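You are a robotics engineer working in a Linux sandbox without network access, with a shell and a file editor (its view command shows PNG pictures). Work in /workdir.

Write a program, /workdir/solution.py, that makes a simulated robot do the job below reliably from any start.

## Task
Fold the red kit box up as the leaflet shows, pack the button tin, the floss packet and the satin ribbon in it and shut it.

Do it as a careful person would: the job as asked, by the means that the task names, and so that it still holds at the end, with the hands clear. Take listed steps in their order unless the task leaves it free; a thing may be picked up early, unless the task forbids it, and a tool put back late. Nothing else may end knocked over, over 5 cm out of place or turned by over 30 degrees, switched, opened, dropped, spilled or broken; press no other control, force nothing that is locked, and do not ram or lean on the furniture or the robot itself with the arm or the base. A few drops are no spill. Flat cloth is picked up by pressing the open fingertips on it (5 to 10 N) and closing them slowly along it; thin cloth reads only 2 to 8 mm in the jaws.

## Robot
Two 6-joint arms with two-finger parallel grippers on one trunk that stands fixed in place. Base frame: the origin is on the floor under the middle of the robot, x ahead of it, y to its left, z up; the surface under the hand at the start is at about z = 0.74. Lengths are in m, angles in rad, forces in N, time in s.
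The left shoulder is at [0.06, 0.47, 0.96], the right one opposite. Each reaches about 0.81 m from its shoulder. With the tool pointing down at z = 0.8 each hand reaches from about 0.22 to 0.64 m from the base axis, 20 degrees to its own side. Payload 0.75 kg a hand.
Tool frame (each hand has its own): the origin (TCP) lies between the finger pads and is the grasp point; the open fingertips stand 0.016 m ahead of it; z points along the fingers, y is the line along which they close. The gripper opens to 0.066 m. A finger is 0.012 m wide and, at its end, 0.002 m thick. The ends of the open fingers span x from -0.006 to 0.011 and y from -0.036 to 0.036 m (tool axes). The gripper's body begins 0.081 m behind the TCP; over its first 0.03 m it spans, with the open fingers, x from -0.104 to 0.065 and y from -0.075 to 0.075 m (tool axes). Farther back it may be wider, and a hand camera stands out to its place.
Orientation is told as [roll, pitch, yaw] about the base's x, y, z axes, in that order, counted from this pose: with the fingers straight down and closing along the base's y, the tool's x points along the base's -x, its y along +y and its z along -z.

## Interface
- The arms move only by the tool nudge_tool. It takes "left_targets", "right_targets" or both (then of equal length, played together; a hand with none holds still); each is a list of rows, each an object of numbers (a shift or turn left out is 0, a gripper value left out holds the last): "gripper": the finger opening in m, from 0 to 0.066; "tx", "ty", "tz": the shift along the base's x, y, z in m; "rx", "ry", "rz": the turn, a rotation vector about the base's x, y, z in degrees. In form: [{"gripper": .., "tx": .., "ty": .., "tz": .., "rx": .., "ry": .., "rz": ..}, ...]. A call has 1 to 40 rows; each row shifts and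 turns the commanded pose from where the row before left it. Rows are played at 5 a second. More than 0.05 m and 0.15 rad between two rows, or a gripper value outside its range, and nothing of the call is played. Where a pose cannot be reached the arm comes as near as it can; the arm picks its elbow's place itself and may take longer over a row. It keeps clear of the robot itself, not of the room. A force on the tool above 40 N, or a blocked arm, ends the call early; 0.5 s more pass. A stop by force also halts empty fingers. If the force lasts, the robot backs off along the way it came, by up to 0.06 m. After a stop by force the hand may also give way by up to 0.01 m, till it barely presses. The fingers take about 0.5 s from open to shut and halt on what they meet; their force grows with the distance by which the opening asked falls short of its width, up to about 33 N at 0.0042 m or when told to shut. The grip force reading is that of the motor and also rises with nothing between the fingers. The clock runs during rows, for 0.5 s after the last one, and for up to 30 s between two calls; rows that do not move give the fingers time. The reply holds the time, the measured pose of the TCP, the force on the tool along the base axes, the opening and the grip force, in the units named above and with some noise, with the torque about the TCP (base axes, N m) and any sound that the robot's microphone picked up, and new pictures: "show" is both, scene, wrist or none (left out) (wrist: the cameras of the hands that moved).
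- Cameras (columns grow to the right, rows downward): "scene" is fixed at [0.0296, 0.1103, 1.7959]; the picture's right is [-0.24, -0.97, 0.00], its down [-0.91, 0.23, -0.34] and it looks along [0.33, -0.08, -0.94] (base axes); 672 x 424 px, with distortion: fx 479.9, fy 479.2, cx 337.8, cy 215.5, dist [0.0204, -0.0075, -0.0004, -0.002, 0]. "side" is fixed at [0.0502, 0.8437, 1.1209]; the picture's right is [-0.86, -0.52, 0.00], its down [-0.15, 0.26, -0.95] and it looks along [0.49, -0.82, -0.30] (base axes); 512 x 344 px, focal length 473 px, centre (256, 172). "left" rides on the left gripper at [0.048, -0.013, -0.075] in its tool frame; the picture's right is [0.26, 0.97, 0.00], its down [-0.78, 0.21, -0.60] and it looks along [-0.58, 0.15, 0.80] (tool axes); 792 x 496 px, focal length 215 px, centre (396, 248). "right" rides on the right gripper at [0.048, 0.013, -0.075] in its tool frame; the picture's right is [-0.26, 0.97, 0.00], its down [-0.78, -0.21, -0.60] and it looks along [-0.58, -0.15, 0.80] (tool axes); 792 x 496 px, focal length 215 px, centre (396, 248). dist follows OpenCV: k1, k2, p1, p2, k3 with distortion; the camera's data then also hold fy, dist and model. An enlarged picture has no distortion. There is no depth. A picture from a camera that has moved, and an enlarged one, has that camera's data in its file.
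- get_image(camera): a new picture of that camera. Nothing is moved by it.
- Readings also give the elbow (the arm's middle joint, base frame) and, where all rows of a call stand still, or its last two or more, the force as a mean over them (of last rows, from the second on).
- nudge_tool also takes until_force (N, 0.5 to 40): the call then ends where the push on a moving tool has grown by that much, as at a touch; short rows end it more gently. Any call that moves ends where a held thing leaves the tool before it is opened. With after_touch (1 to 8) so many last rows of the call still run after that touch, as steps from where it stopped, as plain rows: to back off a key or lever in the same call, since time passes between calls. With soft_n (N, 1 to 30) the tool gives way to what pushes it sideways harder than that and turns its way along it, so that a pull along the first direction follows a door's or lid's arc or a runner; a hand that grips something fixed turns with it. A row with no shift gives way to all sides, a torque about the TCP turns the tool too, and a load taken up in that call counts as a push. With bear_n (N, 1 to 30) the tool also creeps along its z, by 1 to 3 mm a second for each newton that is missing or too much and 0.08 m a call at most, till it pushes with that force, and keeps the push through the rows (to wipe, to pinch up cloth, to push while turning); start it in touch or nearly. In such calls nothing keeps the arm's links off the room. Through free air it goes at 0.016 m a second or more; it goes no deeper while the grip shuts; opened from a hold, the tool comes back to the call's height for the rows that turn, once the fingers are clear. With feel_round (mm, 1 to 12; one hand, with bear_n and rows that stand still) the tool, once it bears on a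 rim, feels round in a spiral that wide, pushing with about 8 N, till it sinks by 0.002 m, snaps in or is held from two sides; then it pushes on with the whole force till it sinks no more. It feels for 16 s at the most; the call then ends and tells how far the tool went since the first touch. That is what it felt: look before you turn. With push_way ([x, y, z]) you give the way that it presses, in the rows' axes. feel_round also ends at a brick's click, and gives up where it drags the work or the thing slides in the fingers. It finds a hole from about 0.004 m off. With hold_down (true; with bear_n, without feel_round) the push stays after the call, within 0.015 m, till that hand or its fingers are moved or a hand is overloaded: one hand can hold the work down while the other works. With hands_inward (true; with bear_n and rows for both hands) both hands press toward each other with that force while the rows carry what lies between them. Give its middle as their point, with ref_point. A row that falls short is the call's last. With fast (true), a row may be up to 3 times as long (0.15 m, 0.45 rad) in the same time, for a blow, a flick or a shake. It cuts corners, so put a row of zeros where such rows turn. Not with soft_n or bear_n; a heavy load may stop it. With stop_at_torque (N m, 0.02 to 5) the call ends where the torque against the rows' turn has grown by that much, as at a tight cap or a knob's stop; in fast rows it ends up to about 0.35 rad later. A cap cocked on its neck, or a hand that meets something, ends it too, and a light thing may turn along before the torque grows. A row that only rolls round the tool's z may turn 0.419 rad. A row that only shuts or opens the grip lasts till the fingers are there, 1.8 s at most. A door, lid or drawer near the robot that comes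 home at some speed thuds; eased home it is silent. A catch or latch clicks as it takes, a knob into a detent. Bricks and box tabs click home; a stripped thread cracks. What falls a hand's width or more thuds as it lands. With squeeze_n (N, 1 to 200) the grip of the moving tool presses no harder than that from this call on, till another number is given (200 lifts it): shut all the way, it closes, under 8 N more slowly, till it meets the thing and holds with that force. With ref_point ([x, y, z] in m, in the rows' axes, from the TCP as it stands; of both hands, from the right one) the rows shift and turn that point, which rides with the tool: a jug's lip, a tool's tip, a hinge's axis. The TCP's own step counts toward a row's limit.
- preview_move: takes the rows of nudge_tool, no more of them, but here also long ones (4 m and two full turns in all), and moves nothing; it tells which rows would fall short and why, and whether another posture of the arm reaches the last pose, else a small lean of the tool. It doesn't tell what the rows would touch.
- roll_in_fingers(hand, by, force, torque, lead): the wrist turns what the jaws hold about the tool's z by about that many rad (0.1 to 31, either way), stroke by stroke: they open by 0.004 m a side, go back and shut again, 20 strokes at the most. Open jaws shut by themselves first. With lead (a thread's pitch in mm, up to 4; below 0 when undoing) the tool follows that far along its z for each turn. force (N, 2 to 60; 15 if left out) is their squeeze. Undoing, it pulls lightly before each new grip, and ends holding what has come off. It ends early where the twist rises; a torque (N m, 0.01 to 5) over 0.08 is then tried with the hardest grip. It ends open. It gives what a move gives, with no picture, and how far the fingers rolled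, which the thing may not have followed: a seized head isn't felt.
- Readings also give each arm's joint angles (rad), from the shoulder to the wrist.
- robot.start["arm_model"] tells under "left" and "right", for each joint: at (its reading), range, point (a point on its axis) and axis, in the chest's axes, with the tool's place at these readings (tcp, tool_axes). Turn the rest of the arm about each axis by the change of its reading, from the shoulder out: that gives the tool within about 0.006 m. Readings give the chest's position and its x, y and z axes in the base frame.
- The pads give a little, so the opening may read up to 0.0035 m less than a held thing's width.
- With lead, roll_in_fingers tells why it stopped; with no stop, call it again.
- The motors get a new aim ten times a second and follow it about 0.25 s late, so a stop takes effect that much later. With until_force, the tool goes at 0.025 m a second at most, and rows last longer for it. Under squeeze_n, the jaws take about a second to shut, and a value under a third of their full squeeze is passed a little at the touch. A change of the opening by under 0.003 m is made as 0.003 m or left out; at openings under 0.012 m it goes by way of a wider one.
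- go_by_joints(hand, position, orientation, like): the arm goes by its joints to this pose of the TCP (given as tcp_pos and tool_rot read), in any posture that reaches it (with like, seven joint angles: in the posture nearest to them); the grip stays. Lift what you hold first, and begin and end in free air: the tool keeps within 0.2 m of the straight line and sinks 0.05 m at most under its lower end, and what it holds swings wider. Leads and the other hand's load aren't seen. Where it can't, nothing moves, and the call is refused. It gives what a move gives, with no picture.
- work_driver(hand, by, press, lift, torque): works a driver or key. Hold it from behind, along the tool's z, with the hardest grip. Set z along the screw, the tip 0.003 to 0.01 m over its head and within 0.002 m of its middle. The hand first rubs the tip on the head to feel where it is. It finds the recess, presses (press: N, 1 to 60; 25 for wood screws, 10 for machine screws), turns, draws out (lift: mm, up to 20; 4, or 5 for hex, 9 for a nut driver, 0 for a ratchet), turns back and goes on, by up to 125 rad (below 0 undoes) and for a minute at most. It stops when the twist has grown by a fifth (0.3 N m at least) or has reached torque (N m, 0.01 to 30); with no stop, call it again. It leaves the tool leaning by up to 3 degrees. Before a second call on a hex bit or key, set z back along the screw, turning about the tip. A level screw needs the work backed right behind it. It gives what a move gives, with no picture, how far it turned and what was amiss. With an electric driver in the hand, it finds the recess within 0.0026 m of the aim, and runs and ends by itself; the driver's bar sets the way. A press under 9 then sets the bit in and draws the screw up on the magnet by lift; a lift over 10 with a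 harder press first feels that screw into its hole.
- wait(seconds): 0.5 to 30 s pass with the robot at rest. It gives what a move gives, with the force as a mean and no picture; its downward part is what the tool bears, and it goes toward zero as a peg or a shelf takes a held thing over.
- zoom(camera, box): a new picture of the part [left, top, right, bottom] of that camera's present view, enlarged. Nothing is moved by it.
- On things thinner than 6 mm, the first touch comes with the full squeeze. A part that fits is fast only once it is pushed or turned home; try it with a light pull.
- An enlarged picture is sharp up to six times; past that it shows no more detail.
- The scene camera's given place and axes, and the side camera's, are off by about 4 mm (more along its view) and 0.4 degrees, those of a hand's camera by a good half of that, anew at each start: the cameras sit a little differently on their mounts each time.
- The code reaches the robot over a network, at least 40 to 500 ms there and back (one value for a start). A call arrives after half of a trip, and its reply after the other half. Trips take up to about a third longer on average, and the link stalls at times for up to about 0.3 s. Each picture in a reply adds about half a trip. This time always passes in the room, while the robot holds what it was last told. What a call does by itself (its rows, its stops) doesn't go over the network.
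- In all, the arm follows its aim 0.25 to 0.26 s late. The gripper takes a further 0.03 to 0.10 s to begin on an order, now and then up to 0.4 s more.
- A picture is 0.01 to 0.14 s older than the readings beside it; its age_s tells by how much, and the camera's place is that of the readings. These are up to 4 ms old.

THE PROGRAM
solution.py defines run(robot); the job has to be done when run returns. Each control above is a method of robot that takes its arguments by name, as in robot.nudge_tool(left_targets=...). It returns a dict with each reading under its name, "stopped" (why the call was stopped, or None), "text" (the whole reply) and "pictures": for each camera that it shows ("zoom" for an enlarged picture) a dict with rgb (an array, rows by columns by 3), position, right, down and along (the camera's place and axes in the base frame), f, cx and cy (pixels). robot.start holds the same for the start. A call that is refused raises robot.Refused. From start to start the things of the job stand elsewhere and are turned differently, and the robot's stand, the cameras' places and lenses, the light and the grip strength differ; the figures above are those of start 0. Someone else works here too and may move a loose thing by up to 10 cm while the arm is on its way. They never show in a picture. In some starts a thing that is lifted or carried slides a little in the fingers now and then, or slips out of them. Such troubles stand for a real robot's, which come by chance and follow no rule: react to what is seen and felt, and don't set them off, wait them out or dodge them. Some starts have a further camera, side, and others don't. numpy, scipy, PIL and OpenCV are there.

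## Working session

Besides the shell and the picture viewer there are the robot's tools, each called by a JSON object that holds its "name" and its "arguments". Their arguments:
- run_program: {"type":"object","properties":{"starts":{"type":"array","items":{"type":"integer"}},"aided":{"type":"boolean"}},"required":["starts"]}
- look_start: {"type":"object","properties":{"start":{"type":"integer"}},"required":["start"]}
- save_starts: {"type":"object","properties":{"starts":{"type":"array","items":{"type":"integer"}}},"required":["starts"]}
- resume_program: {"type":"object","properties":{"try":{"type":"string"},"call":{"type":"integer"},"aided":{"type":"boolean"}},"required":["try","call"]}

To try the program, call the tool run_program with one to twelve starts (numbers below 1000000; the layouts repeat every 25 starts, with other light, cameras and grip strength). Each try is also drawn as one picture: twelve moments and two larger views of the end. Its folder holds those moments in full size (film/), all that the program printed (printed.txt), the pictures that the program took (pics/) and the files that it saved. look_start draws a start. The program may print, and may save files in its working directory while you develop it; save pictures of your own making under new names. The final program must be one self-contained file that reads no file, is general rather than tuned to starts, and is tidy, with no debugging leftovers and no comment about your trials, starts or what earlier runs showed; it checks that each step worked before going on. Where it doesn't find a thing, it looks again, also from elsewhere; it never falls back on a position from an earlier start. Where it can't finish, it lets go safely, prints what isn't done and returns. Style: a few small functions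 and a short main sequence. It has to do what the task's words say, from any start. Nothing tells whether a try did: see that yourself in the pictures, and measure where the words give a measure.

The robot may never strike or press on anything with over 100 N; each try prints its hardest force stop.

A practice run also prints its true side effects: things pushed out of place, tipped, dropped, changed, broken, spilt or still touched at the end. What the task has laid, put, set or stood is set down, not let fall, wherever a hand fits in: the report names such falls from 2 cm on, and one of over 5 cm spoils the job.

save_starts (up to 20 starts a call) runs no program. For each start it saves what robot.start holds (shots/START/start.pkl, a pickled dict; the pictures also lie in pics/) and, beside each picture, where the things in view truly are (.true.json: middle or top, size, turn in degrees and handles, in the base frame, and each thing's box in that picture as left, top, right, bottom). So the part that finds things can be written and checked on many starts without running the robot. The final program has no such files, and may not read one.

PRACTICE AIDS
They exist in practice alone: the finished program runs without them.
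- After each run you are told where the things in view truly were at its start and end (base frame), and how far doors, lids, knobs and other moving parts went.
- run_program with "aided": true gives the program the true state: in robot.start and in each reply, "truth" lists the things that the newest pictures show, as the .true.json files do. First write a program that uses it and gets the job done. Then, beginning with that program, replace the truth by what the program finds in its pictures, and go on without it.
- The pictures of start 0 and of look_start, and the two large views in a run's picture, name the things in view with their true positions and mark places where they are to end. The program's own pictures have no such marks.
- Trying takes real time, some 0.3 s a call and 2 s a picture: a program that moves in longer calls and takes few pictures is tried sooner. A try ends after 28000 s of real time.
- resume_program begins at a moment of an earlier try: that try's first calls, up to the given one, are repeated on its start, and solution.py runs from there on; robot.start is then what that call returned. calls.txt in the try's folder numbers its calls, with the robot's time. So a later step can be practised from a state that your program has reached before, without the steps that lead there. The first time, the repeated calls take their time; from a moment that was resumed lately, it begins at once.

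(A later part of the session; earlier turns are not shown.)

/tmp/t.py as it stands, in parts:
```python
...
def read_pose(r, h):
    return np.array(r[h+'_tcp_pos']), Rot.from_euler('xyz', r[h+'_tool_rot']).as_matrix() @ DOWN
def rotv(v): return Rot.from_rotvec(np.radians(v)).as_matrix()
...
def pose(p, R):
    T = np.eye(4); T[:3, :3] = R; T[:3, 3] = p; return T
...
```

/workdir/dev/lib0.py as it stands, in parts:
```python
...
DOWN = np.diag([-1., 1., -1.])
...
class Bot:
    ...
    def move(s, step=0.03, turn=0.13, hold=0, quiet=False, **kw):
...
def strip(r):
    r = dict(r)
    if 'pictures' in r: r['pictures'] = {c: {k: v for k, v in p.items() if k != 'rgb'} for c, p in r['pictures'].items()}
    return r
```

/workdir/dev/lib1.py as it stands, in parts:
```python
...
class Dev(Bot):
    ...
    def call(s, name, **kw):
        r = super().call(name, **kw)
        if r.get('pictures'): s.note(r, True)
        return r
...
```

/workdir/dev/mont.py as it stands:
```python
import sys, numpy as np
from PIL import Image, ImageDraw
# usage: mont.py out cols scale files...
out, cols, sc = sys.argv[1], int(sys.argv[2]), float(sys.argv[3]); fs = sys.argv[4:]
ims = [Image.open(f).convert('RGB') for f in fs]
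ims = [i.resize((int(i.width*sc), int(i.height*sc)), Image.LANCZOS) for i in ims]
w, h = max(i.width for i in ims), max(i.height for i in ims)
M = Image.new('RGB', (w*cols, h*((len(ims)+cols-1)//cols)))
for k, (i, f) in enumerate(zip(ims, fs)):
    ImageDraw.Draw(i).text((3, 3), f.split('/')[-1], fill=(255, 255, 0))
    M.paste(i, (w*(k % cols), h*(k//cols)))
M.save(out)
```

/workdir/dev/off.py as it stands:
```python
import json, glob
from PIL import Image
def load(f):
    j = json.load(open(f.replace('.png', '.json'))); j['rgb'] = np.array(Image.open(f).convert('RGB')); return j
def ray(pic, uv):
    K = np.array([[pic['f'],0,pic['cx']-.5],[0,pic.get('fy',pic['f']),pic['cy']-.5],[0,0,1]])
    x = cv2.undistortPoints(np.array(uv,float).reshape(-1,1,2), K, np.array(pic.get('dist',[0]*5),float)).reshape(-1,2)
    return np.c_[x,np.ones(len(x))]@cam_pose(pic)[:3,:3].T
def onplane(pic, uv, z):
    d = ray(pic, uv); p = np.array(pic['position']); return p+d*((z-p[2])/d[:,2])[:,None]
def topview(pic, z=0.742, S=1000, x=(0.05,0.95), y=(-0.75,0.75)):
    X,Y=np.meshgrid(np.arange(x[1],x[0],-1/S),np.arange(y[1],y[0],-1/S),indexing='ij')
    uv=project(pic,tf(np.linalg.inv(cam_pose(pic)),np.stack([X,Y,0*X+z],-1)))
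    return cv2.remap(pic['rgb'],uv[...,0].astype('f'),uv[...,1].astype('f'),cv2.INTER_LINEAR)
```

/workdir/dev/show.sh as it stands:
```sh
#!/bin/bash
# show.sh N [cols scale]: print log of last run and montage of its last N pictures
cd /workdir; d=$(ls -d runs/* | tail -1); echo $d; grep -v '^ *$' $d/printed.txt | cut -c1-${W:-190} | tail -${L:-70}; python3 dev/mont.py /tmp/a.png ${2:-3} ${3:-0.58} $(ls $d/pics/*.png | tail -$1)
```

{"name": "run_program", "arguments": {"starts": [0], "aided": true}}

```text
start 0: the program ran to its end; ended at 167 s after 140 calls; force stops 1, the hardest at 41 N; side effects: kit box is still touched; picture: runs/010_start0/film.png
truly, at the start (base frame, m): red kit box middle [0.405, 0.036, 0.741], turned 175.0 degrees; button tin middle [0.358, 0.318, 0.749], turned 24.0 degrees; red kit box inside top [0.405, 0.035, 0.742], turned 175.0 degrees; floss packet middle [0.544, 0.387, 0.749], turned -134.0 degrees; satin ribbon middle [0.414, -0.467, 0.749], turned -1.0 degrees; red kit box inner wall middle [0.42, 0.202, 0.741], turned to -0.0 degrees (shut 90.0, open 0.0); red kit box wall top middle [0.417, 0.174, 0.741], turned to -0.0 degrees (shut 90.0, open 0.0); red kit box front wall middle [0.415, 0.146, 0.741], turned to -0.0 degrees (shut 90.0, open 0.0); red kit box left front ear middle [0.521, 0.138, 0.741], turned to -0.0 degrees (shut 90.0, open 0.0); red kit box right back ear middle [0.289, -0.064, 0.741], turned to 0.0 degrees (shut 90.0, open 0.0); red kit box back wall middle [0.396, -0.074, 0.741], turned to -0.0 degrees (shut 90.0, open 0.0); red kit box right lid wing middle [0.288, -0.176, 0.741], turned to 0.0 degrees (shut 90.0, open 0.0); red kit box lid middle [0.386, -0.181, 0.741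], turned to 0.0 degrees (shut 90.0, open 0.0); red kit box right front ear middle [0.309, 0.156, 0.741], turned to -0.0 degrees (shut 90.0, open 0.0); red kit box right side middle [0.299, 0.045, 0.741], turned to -0.0 degrees (shut 90.0, open 0.0); red kit box left lid wing middle [0.484, -0.193, 0.741], turned to 0.0 degrees (shut 90.0, open 0.0)
truly, at the end (base frame, m): red kit box middle [0.402, -0.074, 0.741], turned 175.0 degrees; button tin middle [0.358, 0.318, 0.749], turned 24.0 degrees; red kit box inside top [0.402, -0.075, 0.742], turned 175.0 degrees; floss packet middle [0.544, 0.387, 0.749], turned -134.0 degrees; satin ribbon middle [0.414, -0.467, 0.749], turned -1.0 degrees; red kit box front wall middle [0.412, 0.036, 0.741], turned to 0.0 degrees (shut 90.0, open 0.0); red kit box wall top middle [0.414, 0.064, 0.741], turned to 0.0 degrees (shut 90.0, open 0.0); red kit box inner wall middle [0.417, 0.092, 0.741], turned to -0.0 degrees (shut 90.0, open 0.0); red kit box right side middle [0.295, -0.064, 0.741], turned to 0.0 degrees (shut 90.0, open 0.0); red kit box left side middle [0.508, -0.084, 0.741], turned to 0.0 degrees (shut 90.0, open 0.0); red kit box right front ear middle [0.305, 0.047, 0.741], turned to 0.0 degrees (shut 90.0, open 0.0); red kit box left front ear middle [0.518, 0.027, 0.741], turned to -0.0 degrees (shut 90.0, open 0.0); red kit box back wall middle [0.392, -0.184, 0.741], turned to -0.0 degrees (shut 90.0, open 0.0); red kit box right back ear middle [0.285, -0.174, 0.741], turned to 0.1 degrees (shut 90.0, open 0.0); red kit box left back ear middle [0.498, -0.193, 0.741], turned to 0.1 degrees (shut 90.0, open 0.0); red kit box lid middle [0.382, -0.291, 0.741], turned to 0.0 degrees (shut 90.0, open 0.0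)
truly, parts that move: red kit box inner wall turns from 90 (shut) to 0 (open) degrees: -0 at the start, -0 to 5.6 on the way, -0 at the end; red kit box wall top turns from 90 (shut) to 0 (open) degrees: -0 at the start, -0 to 5.9 on the way, 0 at the end; red kit box front wall turns from 90 (shut) to 0 (open) degrees: -0 at the start, -0.1 to 10.9 on the way, 0 at the end; red kit box left front ear turns from 90 (shut) to 0 (open) degrees: -0 at the start, -0 to -0 on the way, -0 at the end; red kit box right back ear turns from 90 (shut) to 0 (open) degrees: 0 at the start, 0 to 0.1 on the way, 0.1 at the end; red kit box back wall turns from 90 (shut) to 0 (open) degrees: -0 at the start, -0 to -0 on the way, -0 at the end; red kit box right lid wing turns from 90 (shut) to 0 (open) degrees: 0 at the start, 0 to 0 on the way, 0 at the end; red kit box lid turns from 90 (shut) to 0 (open) degrees: 0 at the start, 0 to 0 on the way, 0 at the end
] F=[-3.9, 6.7, 7.3] | [   6.7 -180.7   12.7] F=[2.1, -1.3, -4.2] => 2
(25, 18, 0, 0.066, -20) [   1.3 -198.5   -1.3] [-11.3, 9.5, 17.7] | [  -2.8 -188.5   -1.2] F=[-6.7, 9.8, 10.0] | [   6.1 -180.1   11.6] F=[0.1, -0.1, -4.0] => 2
(45, 18, 0, 0, 0) [   0.4 -195.7   -1.7] [-12.8, 9.9, 18.7] | [  -6.8 -190.2   -1.4] F=[-5.2, 8.7, 8.1] | [  -1.4 -178.6   16.1] F=[4.1, -1.7, -5.5] => 2
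(25, 18, 0, 0, 0) [  -1.5 -196.8   -1.1] [-8.8, 9.4, 15.9] | [  -4.8 -185.9   -1. ] F=[-4.3, 8.6, 5.8] | [   2.1 -179.7   14.5] F=[1.2, -0.4, -4.8] => 2
(0, 18, 0, 0, 0) [  -0.8 -196.6   -1.7] [-7.3, 7.9, 10.2] | [  -1.3 -178.2   -0.5] F=[-5.7, 5.4, 3.2] | [   1.6 -180.3   14.2] F=[2.8, -3.3, -4.0] => 1
(0, 18, 90, 0, 0) [  -0.7 -196.5   -2.3] [-6.3, 6.2, 10.5] | [  -6.5 -187.6   -2.9] F=[-6.7, 10.7, 4.1] | [   1.  -183.8   11.7] F=[2.8, -1.1, -4.7] => 0
(25, 18, 90, 0, 0) [  -0.1 -195.7   -0.7] [-8.0, 8.1, 14.4] | [  -4.  -180.8    0. ] F=[-5.2, 5.5, 5.1] | [   1.1 -179.6   15.5] F=[4.9, -3.9, -5.7] => 0
```

```bash
W=400 /workdir/dev/show.sh 9
```

```text
runs/010_start0
   see right 152 154 0.07 [0.3989 0.0365 0.741 ]
   see left 223 226 0.1 [0.4026 0.0271 0.7434]
#5 t=5.5 right p=[ 0.3946 -0.0214  0.7582] err_mm=[ 1.   0.8 18.6] err_deg=[ 1.3 -1.3  0.3] F=[-7.5, -10.2, 19.7] w=0.0 gf=25.8
(45, 18, 0, 0.066, 0) [   4.  -197.4   -2.3] [-12.8, 7.6, 19.9] | [  -0.2 -195.3   -2.2] F=[-10.2, 14.4, 16.5] | [  -1.6 -191.6   12.6] F=[4.6, 2.5, -5.5] => 11
(35, 18, 0, 0.066, 0) [   0.5 -196.4   -1.9] [-11.1, 8.1, 16.9] | [  -4.9 -189.9   -1.6] F=[-4.6, 8.2, 6.5] | [   0.7 -180.2   16.2] F=[4.5, -2.1, -6.1] => 21
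(25, 18, 0, 0.066, 0) [   1.  -195.7   -2.1] [-10.5, 6.9, 15.2] | [  -1.9 -192.8   -1.8] F=[-10.3, 12.4, 9.6] | [  -2.1 -190.6   14.4] F=[1.4, 6.1, -5.4] => 16
(15, 18, 0, 0.066, 0) [  -0.1 -195.7   -3.3] [-5.3, 4.5, 13.4] | [  -1.4 -193.2   -3.3] F=[-10.3, 13.6, 9.8] | [  -1.4 -191.5   12.9] F=[1.1, 5.2, -4.0] => 14
(0, 18, 0, 0.066, 0) [  -0.3 -196.1    0.3] [-11.6, 9.3, 18.6] | [  -4.6 -193.     1. ] F=[-9.8, 13.7, 13.0] | [   1.9 -183.9   11.7] F=[0.8, -0.6, -4.3] => 1
(-15, 18, 0, 0.066, 0) [  -2.4 -199.5   19.3] [-11.1, 8.0, 21.6] | [  -9.2 -195.7   19.7] F=[-8.6, 13.6, 15.8] | [  -0.2 -184.    27.5] F=[2.2, -1.8, -5.0] => 1
(25, 12, 0, 0.066, 0) [  -1.2 -198.1   -2.1] [-9.5, 6.7, 13.7] | [  -3.4 -194.    -2.1] F=[-7.4, 7.0, 4.6] | [   0.1 -191.1   16.2] F=[2.4, 2.0, -5.3] => 15
(25, 25, 0, 0.066, 0) [   0.9 -196.    -1.7] [-3.7, 4.6, 15.3] | [  -2.6 -190.6   -1.8] F=[-6.2, 11.8, 11.9] | [   6.3 -172.9   15.2] F=[5.2, -2.8, -4.1] => 3
(25, 18, 0, 0.066, 20) [   1.9 -197.    -1.9] [-10.5, 7.7, 17.7] | [  -0.9 -186.6   -1.5] F=[-3.9, 6.7, 7.3] | [   6.7 -180.7   12.7] F=[2.1, -1.3, -4.2] => 2
(25, 18, 0, 0.066, -20) [   1.3 -198.5   -1.3] [-11.3, 9.5, 17.7] | [  -2.8 -188.5   -1.2] F=[-6.7, 9.8, 10.0] | [   6.1 -180.1   11.6] F=[0.1, -0.1, -4.0] => 2
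(45, 18, 0, 0, 0) [   0.4 -195.7   -1.7] [-12.8, 9.9, 18.7] | [  -6.8 -190.2   -1.4] F=[-5.2, 8.7, 8.1] | [  -1.4 -178.6   16.1] F=[4.1, -1.7, -5.5] => 2
(25, 18, 0, 0, 0) [  -1.5 -196.8   -1.1] [-8.8, 9.4, 15.9] | [  -4.8 -185.9   -1. ] F=[-4.3, 8.6, 5.8] | [   2.1 -179.7   14.5] F=[1.2, -0.4, -4.8] => 2
(0, 18, 0, 0, 0) [  -0.8 -196.6   -1.7] [-7.3, 7.9, 10.2] | [  -1.3 -178.2   -0.5] F=[-5.7, 5.4, 3.2] | [   1.6 -180.3   14.2] F=[2.8, -3.3, -4.0] => 1
(0, 18, 90, 0, 0) [  -0.7 -196.5   -2.3] [-6.3, 6.2, 10.5] | [  -6.5 -187.6   -2.9] F=[-6.7, 10.7, 4.1] | [   1.  -183.8   11.7] F=[2.8, -1.1, -4.7] => 0
(25, 18, 90, 0, 0) [  -0.1 -195.7   -0.7] [-8.0, 8.1, 14.4] | [  -4.  -180.8    0. ] F=[-5.2, 5.5, 5.1] | [   1.1 -179.6   15.5] F=[4.9, -3.9, -5.7] => 0
```

```bash
cd /workdir
cat > dev/kin.py <<'EOF'
SIDE = {'left': 1, 'right': -1}
UPPER, BEND, FORE, HAND = np.hypot(0.3, 0.06), np.arctan2(0.06, 0.3), 0.3, 0.1998
def rx(a): c, s = np.cos(a), np.sin(a); return np.array([[1, 0, 0], [0, c, -s], [0, s, c]])
def ry(a): c, s = np.cos(a), np.sin(a); return np.array([[c, 0, s], [0, 1, 0], [-s, 0, c]])
def rz(a): c, s = np.cos(a), np.sin(a); return np.array([[c, -s, 0], [s, c, 0], [0, 0, 1]])
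def fk(h, q):
    """q: base yaw (about +z), shoulder, elbow, forearm roll, wrist pitch, wrist roll"""
    A = rz(q[0]); F = A@ry(q[1]+q[2]); R = F@rz(q[3])@ry(q[4])@rz(q[5])
    elbow = np.array([0.06, 0.47*SIDE[h], 0.96])+A@ry(q[1]+BEND)[:, 2]*UPPER
    return pose(elbow+F[:, 2]*FORE+R[:, 2]*HAND, R)
def ik(h, T, near=None):
    w = T[:3, 3]-T[:3, 2]*HAND-[0.06, 0.47*SIDE[h], 0.96]; d = min(np.linalg.norm(w), UPPER+FORE-1e-4)
    up = np.arctan2(np.hypot(*w[:2]), w[2])-np.arccos((UPPER**2+d*d-FORE**2)/(2*UPPER*d))
    q = [np.arctan2(w[1], w[0]), up-BEND, np.pi-np.arccos((UPPER**2+FORE**2-d*d)/(2*UPPER*FORE))+BEND]
    M = (rz(q[0])@ry(q[1]+q[2])).T@T[:3, :3]
    a, b, c = np.arctan2(M[1, 2], M[0, 2]), np.arccos(np.clip(M[2, 2], -1, 1)), np.arctan2(M[2, 1], -M[2, 0])
    both = [np.r_[q, a, b, c], np.r_[q, (a+2*np.pi) % (2*np.pi)-np.pi, -b, (c+2*np.pi) % (2*np.pi)-np.pi]]
    return both[0] if near is None else min(both, key=lambda v: abs(v-near).sum())
def joints(r, h):
    a = r[h+'_joint angles']; s = SIDE[h]
    return np.array([-s*a[0], a[1], a[3], -s*a[4], a[5], -s*a[6]])
EOF
cat dev/lib0.py dev/vis0.py dev/kin.py dev/off.py > /tmp/t.py; cat >> /tmp/t.py <<'EOF'
for run in ('003_start0','004_start0'):
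  log=pickle.load(open(f'runs/{run}/log.pkl','rb'))
  cmd={h:pose(*read_pose(log[0][2],h)) for h in SIDE}; qp={h:ik(h,cmd[h]) for h in SIDE}
  for name,kw,r in log:
    for h in SIDE:
        if name=='nudge_tool' and h+'_targets' in kw:
            for row in kw[h+'_targets']:
                qb=ik(h,cmd[h],joints(r,h))
                cmd[h]=pose(cmd[h][:3,3]+[row.get(k,0) for k in('tx','ty','tz')], rotv([row.get(k,0) for k in('rx','ry','rz')])@cmd[h][:3,:3])
            q=joints(r,h); T=pose(*read_pose(r,h)); qm=ik(h,T,q); qc=ik(h,cmd[h],q)
            print(h[0],np.round(qm,2),'fk',np.round((qm-q)*1e3,0),'err',np.round((qm-qc)*1e3,0),'dir',np.round((qc-qp[h])*1e3,0)); qp[h]=qc
EOF
python3 /tmp/t.py
```

```text
l [ 0.28 -0.17  1.95 -0.02  1.36  0.28] fk [ 1. -1.  1. -1. -1.  1.] err [  7.   6. -15. -17.  10.   8.] dir [ 669. -500.  544.    1.  -64.  665.]
r [-0.27 -0.18  1.97  0.01  1.36 -0.27] fk [ 2. -1.  3. -1. -3.  2.] err [ -3. -13.   9.  15.  15.  -1.] dir [-1187.  -515.   766.    -1.  -276. -1180.]
l [ 0.28 -0.16  1.95 -0.02  1.36  0.28] fk [ 0. -0. -0. -0.  0. -2.] err [  7.   6. -15. -16.  12.   7.] dir [0. 0. 0. 0. 0. 0.]
r [-0.27 -0.18  1.97  0.01  1.36 -0.27] fk [ 1. -3.  2. -1. -2.  1.] err [ -3. -12.   8.  15.  16.  -4.] dir [0. 0. 0. 0. 0. 0.]
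l [ 0.28 -0.16  1.95 -0.02  1.36  0.28] fk [ 0. -0. -0. -0.  0. -2.] err [  7.   6. -15. -16.  12.   7.] dir [0. 0. 0. 0. 0. 0.]
r [-0.27 -0.18  1.97  0.01  1.36 -0.27] fk [ 1. -3.  2. -1. -2.  1.] err [ -3. -12.   8.  15.  16.  -4.] dir [0. 0. 0. 0. 0. 0.]
l [ 0.28 -0.17  1.93 -0.02  1.39  0.28] fk [-1. -3.  3.  0. -2. -2.] err [  6.   5.  -1. -16.  11.   7.] dir [  0.  -7. -27.   0.  34.   0.]
l [ 0.28 -0.17  1.94 -0.02  1.37  0.28] fk [ 1. -1.  2. -1. -1. -2.] err [  8.  -3. -19. -17.  21.   7.] dir [  0.   7.  27.  -0. -34.  -0.]
l [ 0.28 -0.17  1.95 -0.02  1.37  0.27] fk [-1. -1.  2.  0. -0. -3.] err [  8. -10. -12. -16.  18.   7.] dir [-2.  6. -6.  0.  0. -2.]
l [ 0.28 -0.17  1.94 -0.02  1.37  0.28] fk [ 0. -0.  2. -1.  0. -2.] err [ 10. -10.  -6. -17.  16.  10.] dir [-2.  6. -6.  0.  0. -2.]
l [ 0.28 -0.17  1.95 -0.02  1.36  0.28] fk [-1. -1.  2. -0. -1. -2.] err [ 11. -13.   1. -16.  14.  12.] dir [-2.  6. -7.  0.  0. -2.]
l [ 0.28 -0.16  1.94 -0.02  1.36  0.28] fk [ 0. -2.  2. -1. -0. -1.] err [ 14. -12.  -1. -17.  15.  14.] dir [-2.  6. -7.  0.  0. -2.]
l [ 0.28 -0.16  1.94 -0.02  1.36  0.28] fk [ 0. -2.  1. -1. -0. -1.] err [  8. -13.  -0. -17.  15.   8.] dir [ 6.  2. -2. -0.  0.  6.]
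l [ 0.28 -0.15  1.93 -0.02  1.36  0.28] fk [-0. -1.  1. -1. -0. -2.] err [  3. -12.  -1. -17.  15.   4.] dir [ 6.  2. -2. -0.  0.  6.]
l [ 0.28 -0.15  1.93 -0.02  1.36  0.29] fk [ 1. -2.  2. -1. -0. -2.] err [  4. -12.  -1. -17.  15.   5.] dir [ 6.  2. -2. -0.  0.  6.]
l [ 0.28 -0.15  1.92 -0.02  1.37  0.29] fk [ 1. -1.  2. -1.  1. -2.] err [  4.  -9.  -3. -17.  14.   5.] dir [ 0. -1. -5.  0.  7.  0.]
l [ 0.29 -0.15  1.92 -0.02  1.38  0.29] fk [ 1. -1.  3. -1. -2.  1.] err [  4.  -8.  -2. -17.  12.   8.] dir [ 0. -1. -5.  0.  7.  0.]
l [ 0.28 -0.15  1.91 -0.02  1.38  0.29] fk [ 1. -1.  2. -0. -1. -0.] err [  4.  -6.  -3. -16.  11.   7.] dir [ 0. -1. -5.  0.  7.  0.]
l [ 0.29 -0.15  1.91 -0.02  1.38  0.29] fk [ 0. -1.  2. -1. -2. -3.] err [  5.  -8.  -8. -17.  16.   6.] dir [ 0.  1.  5. -0. -7.  0.]
l [ 0.29 -0.15  1.92 -0.02  1.37  0.29] fk [ 1. -3.  4. -1. -3. -0.] err [  6. -10. -11. -17.  14.   7.] dir [ 0.  1.  5. -0. -7.  0.]
l [ 0.29 -0.15  1.91 -0.02  1.37  0.29] fk [-1.  0.  2.  1. -1. -2.] err [  4.  -7. -19. -15.  17.   5.] dir [ 0.  1.  5. -0. -7.  0.]
l [ 0.29 -0.15  1.92 -0.02  1.36  0.29] fk [ 0.  0.  1. -1.  0. -2.] err [  5.  -8. -16. -17.  17.   7.] dir [ 0.  1.  5. -0. -7.  0.]
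l [-0.55  0.3   1.71 -0.    1.13 -0.55] fk [-1. -2.  3.  1. -0. -2.] err [  2. -20.  23.  -1.  -6.   2.] dir [-830.  454. -245.    0. -209. -830.]
l [-0.72  0.55  1.48  0.    1.11 -0.73] fk [-0. -2.  1.  2.  0. -2.] err [  2. -21.  28.   5.  -9.   0.] dir [-178.  252. -237.    0.  -15. -178.]
l [-0.65  0.56  1.67 -0.67  0.68 -0.17] fk [-0. -2.  3. -1. -2.  1.] err [ -6. -16.  13.  12. -10. -15.] dir [  83.   11.  203. -679. -429.  570.]
l [-0.79  0.48  1.96 -0.34  0.02  0.32] fk [  0.  -2.   2. -39.  -2.  39.] err [  13.    7.   10. -894.   -0.  893.] dir [-160. -103.  290. 1237. -668. -414.]
l [-0.8   0.59  2.12 -0.   -0.62 -0.  ] fk [ 0. -1.  2.  1. -1. -2.] err [  8. -16.   7.  28.   7. -15.] dir [  -2.  127.  165. -588. -644.  586.]
l [-0.8   0.59  2.12 -0.   -0.62 -0.01] fk [ 0. -1.  1.  1. -3. -0.] err [  8. -13.   8.  27.  -1. -22.] dir [0. 0. 0. 0. 0. 0.]
r [-0.27 -0.18  1.97  0.02  1.37 -0.27] fk [-0. -3.  3. -0. -1.  0.] err [ -3. -12.   3.  16.  25.  -1.] dir [-1187.  -515.   766.    -1.  -276. -1180.]
l [-0.5  -0.    1.84 -0.02  1.32  0.55] fk [ 0. -2.  1. -0. -1. -0.] err [ 15.  12. -16. -17.  18.   8.] dir [-115. -343.  438.    1. -115.  933.]
l [-0.5  -0.    1.85 -0.02  1.31  0.54] fk [-0. -2.  2.  0.  0. -1.] err [ 14.   9. -13. -16.  15.   7.] dir [0. 0. 0. 0. 0. 0.]
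l [-0.52 -0.01  1.85  0.02  1.31 -1.04] fk [-1. -0.  1.  1. -0. -1.] err [-3.  6. -8. 18.  9. -7.] dir [    0.     0.     0.     0.     0. -1571.]
l [-0.52 -0.01  1.85  0.    1.3  -0.25] fk [-1. -2.  2.  0. -1. -2.] err [-4.  3. -4.  2.  2. -5.] dir [  0.   0.   0.  -0.   0. 785.]
l [-0.72  0.55  1.48  0.01  1.11 -0.72] fk [-0. -2.  3.  1. -1. -1.] err [  2. -17.  29.   8. -13.   3.] dir [-211.  581. -402.    0. -179. -479.]
l [-0.72  0.56  1.47  0.01  1.11 -0.72] fk [ 0. -2.  2.  0. -0. -1.] err [ 3. -9. 16.  7. -4.  2.] dir [0. 0. 0. 0. 0. 0.]
```

```bash
cd /workdir; cat > dev/e6.py <<'EOF'
def run(robot):
    b = Dev(robot); rng = np.random.default_rng(1); data = []
    park = lambda h: ((0.33, 0.5*SIDE[h], 1.0), DOWN, None)
    b.move(left=[park('left')], right=[park('right')], quiet=True)
    for h in SIDE:
        q = joints(b.last, h); n = 0
        while n < 26:
            if n % 2 == 0:
                p = np.array([rng.uniform(0.3, 0.5), SIDE[h]*rng.uniform(-0.05, 0.25), rng.uniform(0.83, 0.9)])
                R = rotv([*rng.uniform(-30, 30, 2), 0])@rotv([0, 0, SIDE[h]*rng.uniform(-130, 30)])@DOWN
                qn = ik(h, pose(p, R), q)
            else: qn = q+rng.uniform(-1, 1, 6)*[0.05, 0.04, 0.06, 0.1, 0.1, 0.1]
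            T = fk(h, qn)
            if qn[1] > 1.1 or qn[2] < 0.5 or qn[4] < 0.35 or abs(qn[3]) > 1.6 or abs(qn[5]) > 2.8 or T[2, 3] < 0.80:
                if n % 2: rng.random()
                continue
            k = int(max(abs(qn-q)/[0.04, 0.04, 0.05, 0.08, 0.08, 0.08]))+4
            way = [fk(h, q+(qn-q)*(1-np.cos(np.pi*(i+1)/k))/2) for i in range(k)]
            r = b.move(**{h: [(W[:3, 3], W[:3, :3], None) for W in way]}, step=0.049, turn=0.149, quiet=True)
            r = Bot.call(b, 'get_image', camera=h)
            data.append((h, q, qn, strip(b.last), r['pictures'][h])); q = qn; n += 1
        b.move(**{h: [(T[:3, 3]+[0, 0, 0.1], T[:3, :3], None), park(h)]}, quiet=True)
    for d in data: d[4]['rgb'] = cv2.imencode('.png', d[4]['rgb'])[1]
    pickle.dump((robot.start['truth'], data), open('cal.pkl', 'wb'))
EOF
cat dev/lib0.py dev/vis0.py dev/kin.py dev/lib1.py dev/e6.py > solution.py; df -h /workdir | tail -1
```

```text
/dev/vda        252G  1.6G   80G   2% /
```

{"name": "run_program", "arguments": {"starts": [0,1,6], "aided": true}}

```text
start 0: the program ran to its end; ended at 184 s after 107 calls; force stops 0; side effects: none; picture: runs/011_start0/film.png
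truly, at the start (base frame, m): red kit box middle [0.405, 0.036, 0.741], turned 175.0 degrees; button tin middle [0.358, 0.318, 0.749], turned 24.0 degrees; red kit box inside top [0.405, 0.035, 0.742], turned 175.0 degrees; floss packet middle [0.544, 0.387, 0.749], turned -134.0 degrees; satin ribbon middle [0.414, -0.467, 0.749], turned -1.0 degrees; red kit box inner wall middle [0.42, 0.202, 0.741], turned to -0.0 degrees (shut 90.0, open 0.0); red kit box wall top middle [0.417, 0.174, 0.741], turned to -0.0 degrees (shut 90.0, open 0.0); red kit box front wall middle [0.415, 0.146, 0.741], turned to -0.0 degrees (shut 90.0, open 0.0); red kit box left front ear middle [0.521, 0.138, 0.741], turned to -0.0 degrees (shut 90.0, open 0.0); red kit box right back ear middle [0.289, -0.064, 0.741], turned to 0.0 degrees (shut 90.0, open 0.0); red kit box back wall middle [0.396, -0.074, 0.741], turned to -0.0 degrees (shut 90.0, open 0.0); red kit box right lid wing middle [0.288, -0.176, 0.741], turned to 0.0 degrees (shut 90.0, open 0.0); red kit box lid middle [0.386, -0.181, 0.741], turned to 0.0 degrees (shut 90.0, open 0.0); red kit box right front ear middle [0.309, 0.156, 0.741], turned to -0.0 degrees (shut 90.0, open 0.0); red kit box right side middle [0.299, 0.045, 0.741], turned to -0.0 degrees (shut 90.0, open 0.0); red kit box left lid wing middle [0.484, -0.193, 0.741], turned to 0.0 degrees (shut 90.0, open 0.0)
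truly, at the end (base frame, m): red kit box middle [0.405, 0.036, 0.741], turned 175.0 degrees; button tin middle [0.358, 0.318, 0.749], turned 24.0 degrees; red kit box inside top [0.405, 0.035, 0.742], turned 175.0 degrees; floss packet middle [0.544, 0.387, 0.749], turned -134.0 degrees; satin ribbon middle [0.414, -0.467, 0.749], turned -1.0 degrees; red kit box lid flap middle [0.377, -0.283, 0.741], turned to 0.0 degrees (shut 90.0, open 0.0); red kit box inner wall middle [0.42, 0.202, 0.741], turned to -0.0 degrees (shut 90.0, open 0.0); red kit box lid middle [0.386, -0.181, 0.741], turned to 0.0 degrees (shut 90.0, open 0.0); red kit box right lid wing middle [0.288, -0.176, 0.741], turned to 0.0 degrees (shut 90.0, open 0.0); red kit box wall top middle [0.417, 0.174, 0.741], turned to -0.0 degrees (shut 90.0, open 0.0); red kit box right front ear middle [0.309, 0.156, 0.741], turned to -0.0 degrees (shut 90.0, open 0.0); red kit box left lid wing middle [0.484, -0.193, 0.741], turned to 0.0 degrees (shut 90.0, open 0.0); red kit box front wall middle [0.415, 0.146, 0.741], turned to -0.0 degrees (shut 90.0, open 0.0)
truly, parts that move: red kit box inner wall turns from 90 (shut) to 0 (open) degrees: -0 at the start, -0 to -0 on the way, -0 at the end; red kit box wall top turns from 90 (shut) to 0 (open) degrees: -0 at the start, -0 to -0 on the way, -0 at the end; red kit box front wall turns from 90 (shut) to 0 (open) degrees: -0 at the start, -0 to -0 on the way, -0 at the end; red kit box left front ear turns from 90 (shut) to 0 (open) degrees: -0 at the start, -0 to -0 on the way, -0 at the end; red kit box right back ear turns from 90 (shut) to 0 (open) degrees: 0 at the start, 0 to 0 on the way, 0 at the end; red kit box back wall turns from 90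 (shut) to 0 (open) degrees: -0 at the start, -0 to -0 on the way, -0 at the end; red kit box right lid wing turns from 90 (shut) to 0 (open) degrees: 0 at the start, 0 to 0 on the way, 0 at the end; red kit box lid turns from 90 (shut) to 0 (open) degrees: 0 at the start, 0 to 0 on the way, 0 at the end

start 1: the program ran to its end; ended at 227 s after 107 calls; force stops 0; side effects: none; picture: runs/011_start1/film.png
truly, at the start (base frame, m): red kit box middle [0.461, 0.03, 0.741], turned -174.0 degrees; button tin middle [0.603, 0.357, 0.749], turned 53.0 degrees; red kit box inside top [0.461, 0.029, 0.742], turned -174.0 degrees; floss packet middle [0.401, 0.294, 0.749], turned -65.0 degrees; satin ribbon middle [0.402, -0.429, 0.749], turned -56.0 degrees; red kit box right back ear middle [0.367, -0.09, 0.741], turned to 0.0 degrees (shut 90.0, open 0.0); red kit box right lid wing middle [0.387, -0.2, 0.741], turned to 0.0 degrees (shut 90.0, open 0.0); red kit box right side middle [0.355, 0.019, 0.741], turned to -0.0 degrees (shut 90.0, open 0.0); red kit box back wall middle [0.473, -0.08, 0.741], turned to -0.0 degrees (shut 90.0, open 0.0); red kit box lid middle [0.484, -0.186, 0.741], turned to 0.0 degrees (shut 90.0, open 0.0); red kit box right front ear middle [0.343, 0.13, 0.741], turned to -0.0 degrees (shut 90.0, open 0.0); red kit box lid flap middle [0.495, -0.289, 0.741], turned to 0.0 degrees (shut 90.0, open 0.0); red kit box inner wall middle [0.444, 0.196, 0.741], turned to -0.0 degrees (shut 90.0, open 0.0); red kit box wall top middle [0.447, 0.169, 0.741], turned to -0.0 degrees (shut 90.0, open 0.0); red kit box front wall middle [0.45, 0.14, 0.741], turned to -0.0 degrees (shut 90.0, open 0.0); red kit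 box left lid wing middle [0.582, -0.18, 0.741], turned to 0.0 degrees (shut 90.0, open 0.0)
truly, at the end (base frame, m): red kit box middle [0.461, 0.03, 0.741], turned -174.0 degrees; button tin middle [0.603, 0.357, 0.749], turned 53.0 degrees; red kit box inside top [0.461, 0.029, 0.742], turned -174.0 degrees; floss packet middle [0.401, 0.294, 0.749], turned -65.0 degrees; satin ribbon middle [0.402, -0.429, 0.749], turned -56.0 degrees; red kit box lid flap middle [0.495, -0.289, 0.741], turned to 0.0 degrees (shut 90.0, open 0.0); red kit box right lid wing middle [0.387, -0.2, 0.741], turned to 0.0 degrees (shut 90.0, open 0.0); red kit box inner wall middle [0.444, 0.196, 0.741], turned to -0.0 degrees (shut 90.0, open 0.0); red kit box lid middle [0.484, -0.186, 0.741], turned to 0.0 degrees (shut 90.0, open 0.0); red kit box wall top middle [0.447, 0.169, 0.741], turned to -0.0 degrees (shut 90.0, open 0.0)
truly, parts that move: red kit box right back ear turns from 90 (shut) to 0 (open) degrees: 0 at the start, 0 to 0 on the way, 0 at the end; red kit box right lid wing turns from 90 (shut) to 0 (open) degrees: 0 at the start, 0 to 0 on the way, 0 at the end; red kit box right side turns from 90 (shut) to 0 (open) degrees: -0 at the start, -0 to -0 on the way, -0 at the end; red kit box back wall turns from 90 (shut) to 0 (open) degrees: -0 at the start, -0 to -0 on the way, -0 at the end; red kit box lid turns from 90 (shut) to 0 (open) degrees: 0 at the start, 0 to 0 on the way, 0 at the end; red kit box right front ear turns from 90 (shut) to 0 (open) degrees: -0 at the start, -0 to -0 on the way, -0 at the end; red kit box lid flap turns from 90 (shut) to 0 (open) degrees: 0 at the start, 0 to 0 on the way, 0 at the end; red kit box inner wall turns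 from 90 (shut) to 0 (open) degrees: -0 at the start, -0 to -0 on the way, -0 at the end

start 6: the program ran to its end; ended at 181 s after 107 calls; force stops 0; side effects: none; picture: runs/011_start6/film.png
truly, at the start (base frame, m): red kit box middle [0.443, -0.066, 0.741], turned 5.0 degrees; button tin middle [0.654, 0.322, 0.749], turned 73.0 degrees; red kit box inside top [0.443, -0.065, 0.742], turned 5.0 degrees; floss packet middle [0.349, 0.343, 0.749], turned 29.0 degrees; satin ribbon middle [0.47, -0.402, 0.749], turned 156.0 degrees; red kit box lid middle [0.424, 0.151, 0.741], turned to 0.0 degrees (shut 90.0, open 0.0); red kit box left front ear middle [0.346, -0.186, 0.741], turned to -0.0 degrees (shut 90.0, open 0.0); red kit box left lid wing middle [0.326, 0.146, 0.741], turned to 0.0 degrees (shut 90.0, open 0.0); red kit box front wall middle [0.452, -0.177, 0.741], turned to -0.0 degrees (shut 90.0, open 0.0); red kit box lid flap middle [0.415, 0.253, 0.741], turned to 0.0 degrees (shut 90.0, open 0.0); red kit box wall top middle [0.454, -0.205, 0.741], turned to -0.0 degrees (shut 90.0, open 0.0); red kit box inner wall middle [0.457, -0.233, 0.741], turned to -0.0 degrees (shut 90.0, open 0.0); red kit box left side middle [0.336, -0.075, 0.741], turned to -0.0 degrees (shut 90.0, open 0.0); red kit box back wall middle [0.433, 0.044, 0.741], turned to -0.0 degrees (shut 90.0, open 0.0); red kit box right lid wing middle [0.522, 0.163, 0.741], turned to 0.0 degrees (shut 90.0, open 0.0); red kit box left back ear middle [0.327, 0.034, 0.741], turned to 0.0 degrees (shut 90.0, open 0.0)
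truly, at the end (base frame, m): red kit box middle [0.443, -0.066, 0.741], turned 5.0 degrees; button tin middle [0.654, 0.322, 0.749], turned 73.0 degrees; red kit box inside top [0.443, -0.065, 0.742], turned 5.0 degrees; floss packet middle [0.349, 0.343, 0.749], turned 29.0 degrees; satin ribbon middle [0.47, -0.402, 0.749], turned 156.0 degrees; red kit box lid flap middle [0.415, 0.253, 0.741], turned to 0.0 degrees (shut 90.0, open 0.0); red kit box inner wall middle [0.457, -0.233, 0.741], turned to -0.0 degrees (shut 90.0, open 0.0); red kit box left front ear middle [0.346, -0.186, 0.741], turned to -0.0 degrees (shut 90.0, open 0.0); red kit box wall top middle [0.454, -0.205, 0.741], turned to -0.0 degrees (shut 90.0, open 0.0); red kit box front wall middle [0.452, -0.177, 0.741], turned to -0.0 degrees (shut 90.0, open 0.0); red kit box left lid wing middle [0.326, 0.146, 0.741], turned to 0.0 degrees (shut 90.0, open 0.0); red kit box lid middle [0.424, 0.151, 0.741], turned to 0.0 degrees (shut 90.0, open 0.0)
truly, parts that move: red kit box lid turns from 90 (shut) to 0 (open) degrees: 0 at the start, 0 to 0 on the way, 0 at the end; red kit box left front ear turns from 90 (shut) to 0 (open) degrees: -0 at the start, -0 to -0 on the way, -0 at the end; red kit box left lid wing turns from 90 (shut) to 0 (open) degrees: 0 at the start, 0 to 0 on the way, 0 at the end; red kit box front wall turns from 90 (shut) to 0 (open) degrees: -0 at the start, -0 to -0 on the way, -0 at the end; red kit box lid flap turns from 90 (shut) to 0 (open) degrees: 0 at the start, 0 to 0 on the way, 0 at the end; red kit box wall top turns from 90 (shut) to 0 (open) degrees: -0 at the start, -0 to -0 on the way, -0 at the end; red kit box inner wall turns from 90 (shut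) to 0 (open) degrees: -0 at the start, -0 to -0 on the way, -0 at the end; red kit box left side turns from 90 (shut) to 0 (open) degrees: -0 at the start, -0 to -0 on the way, -0 at the end
```

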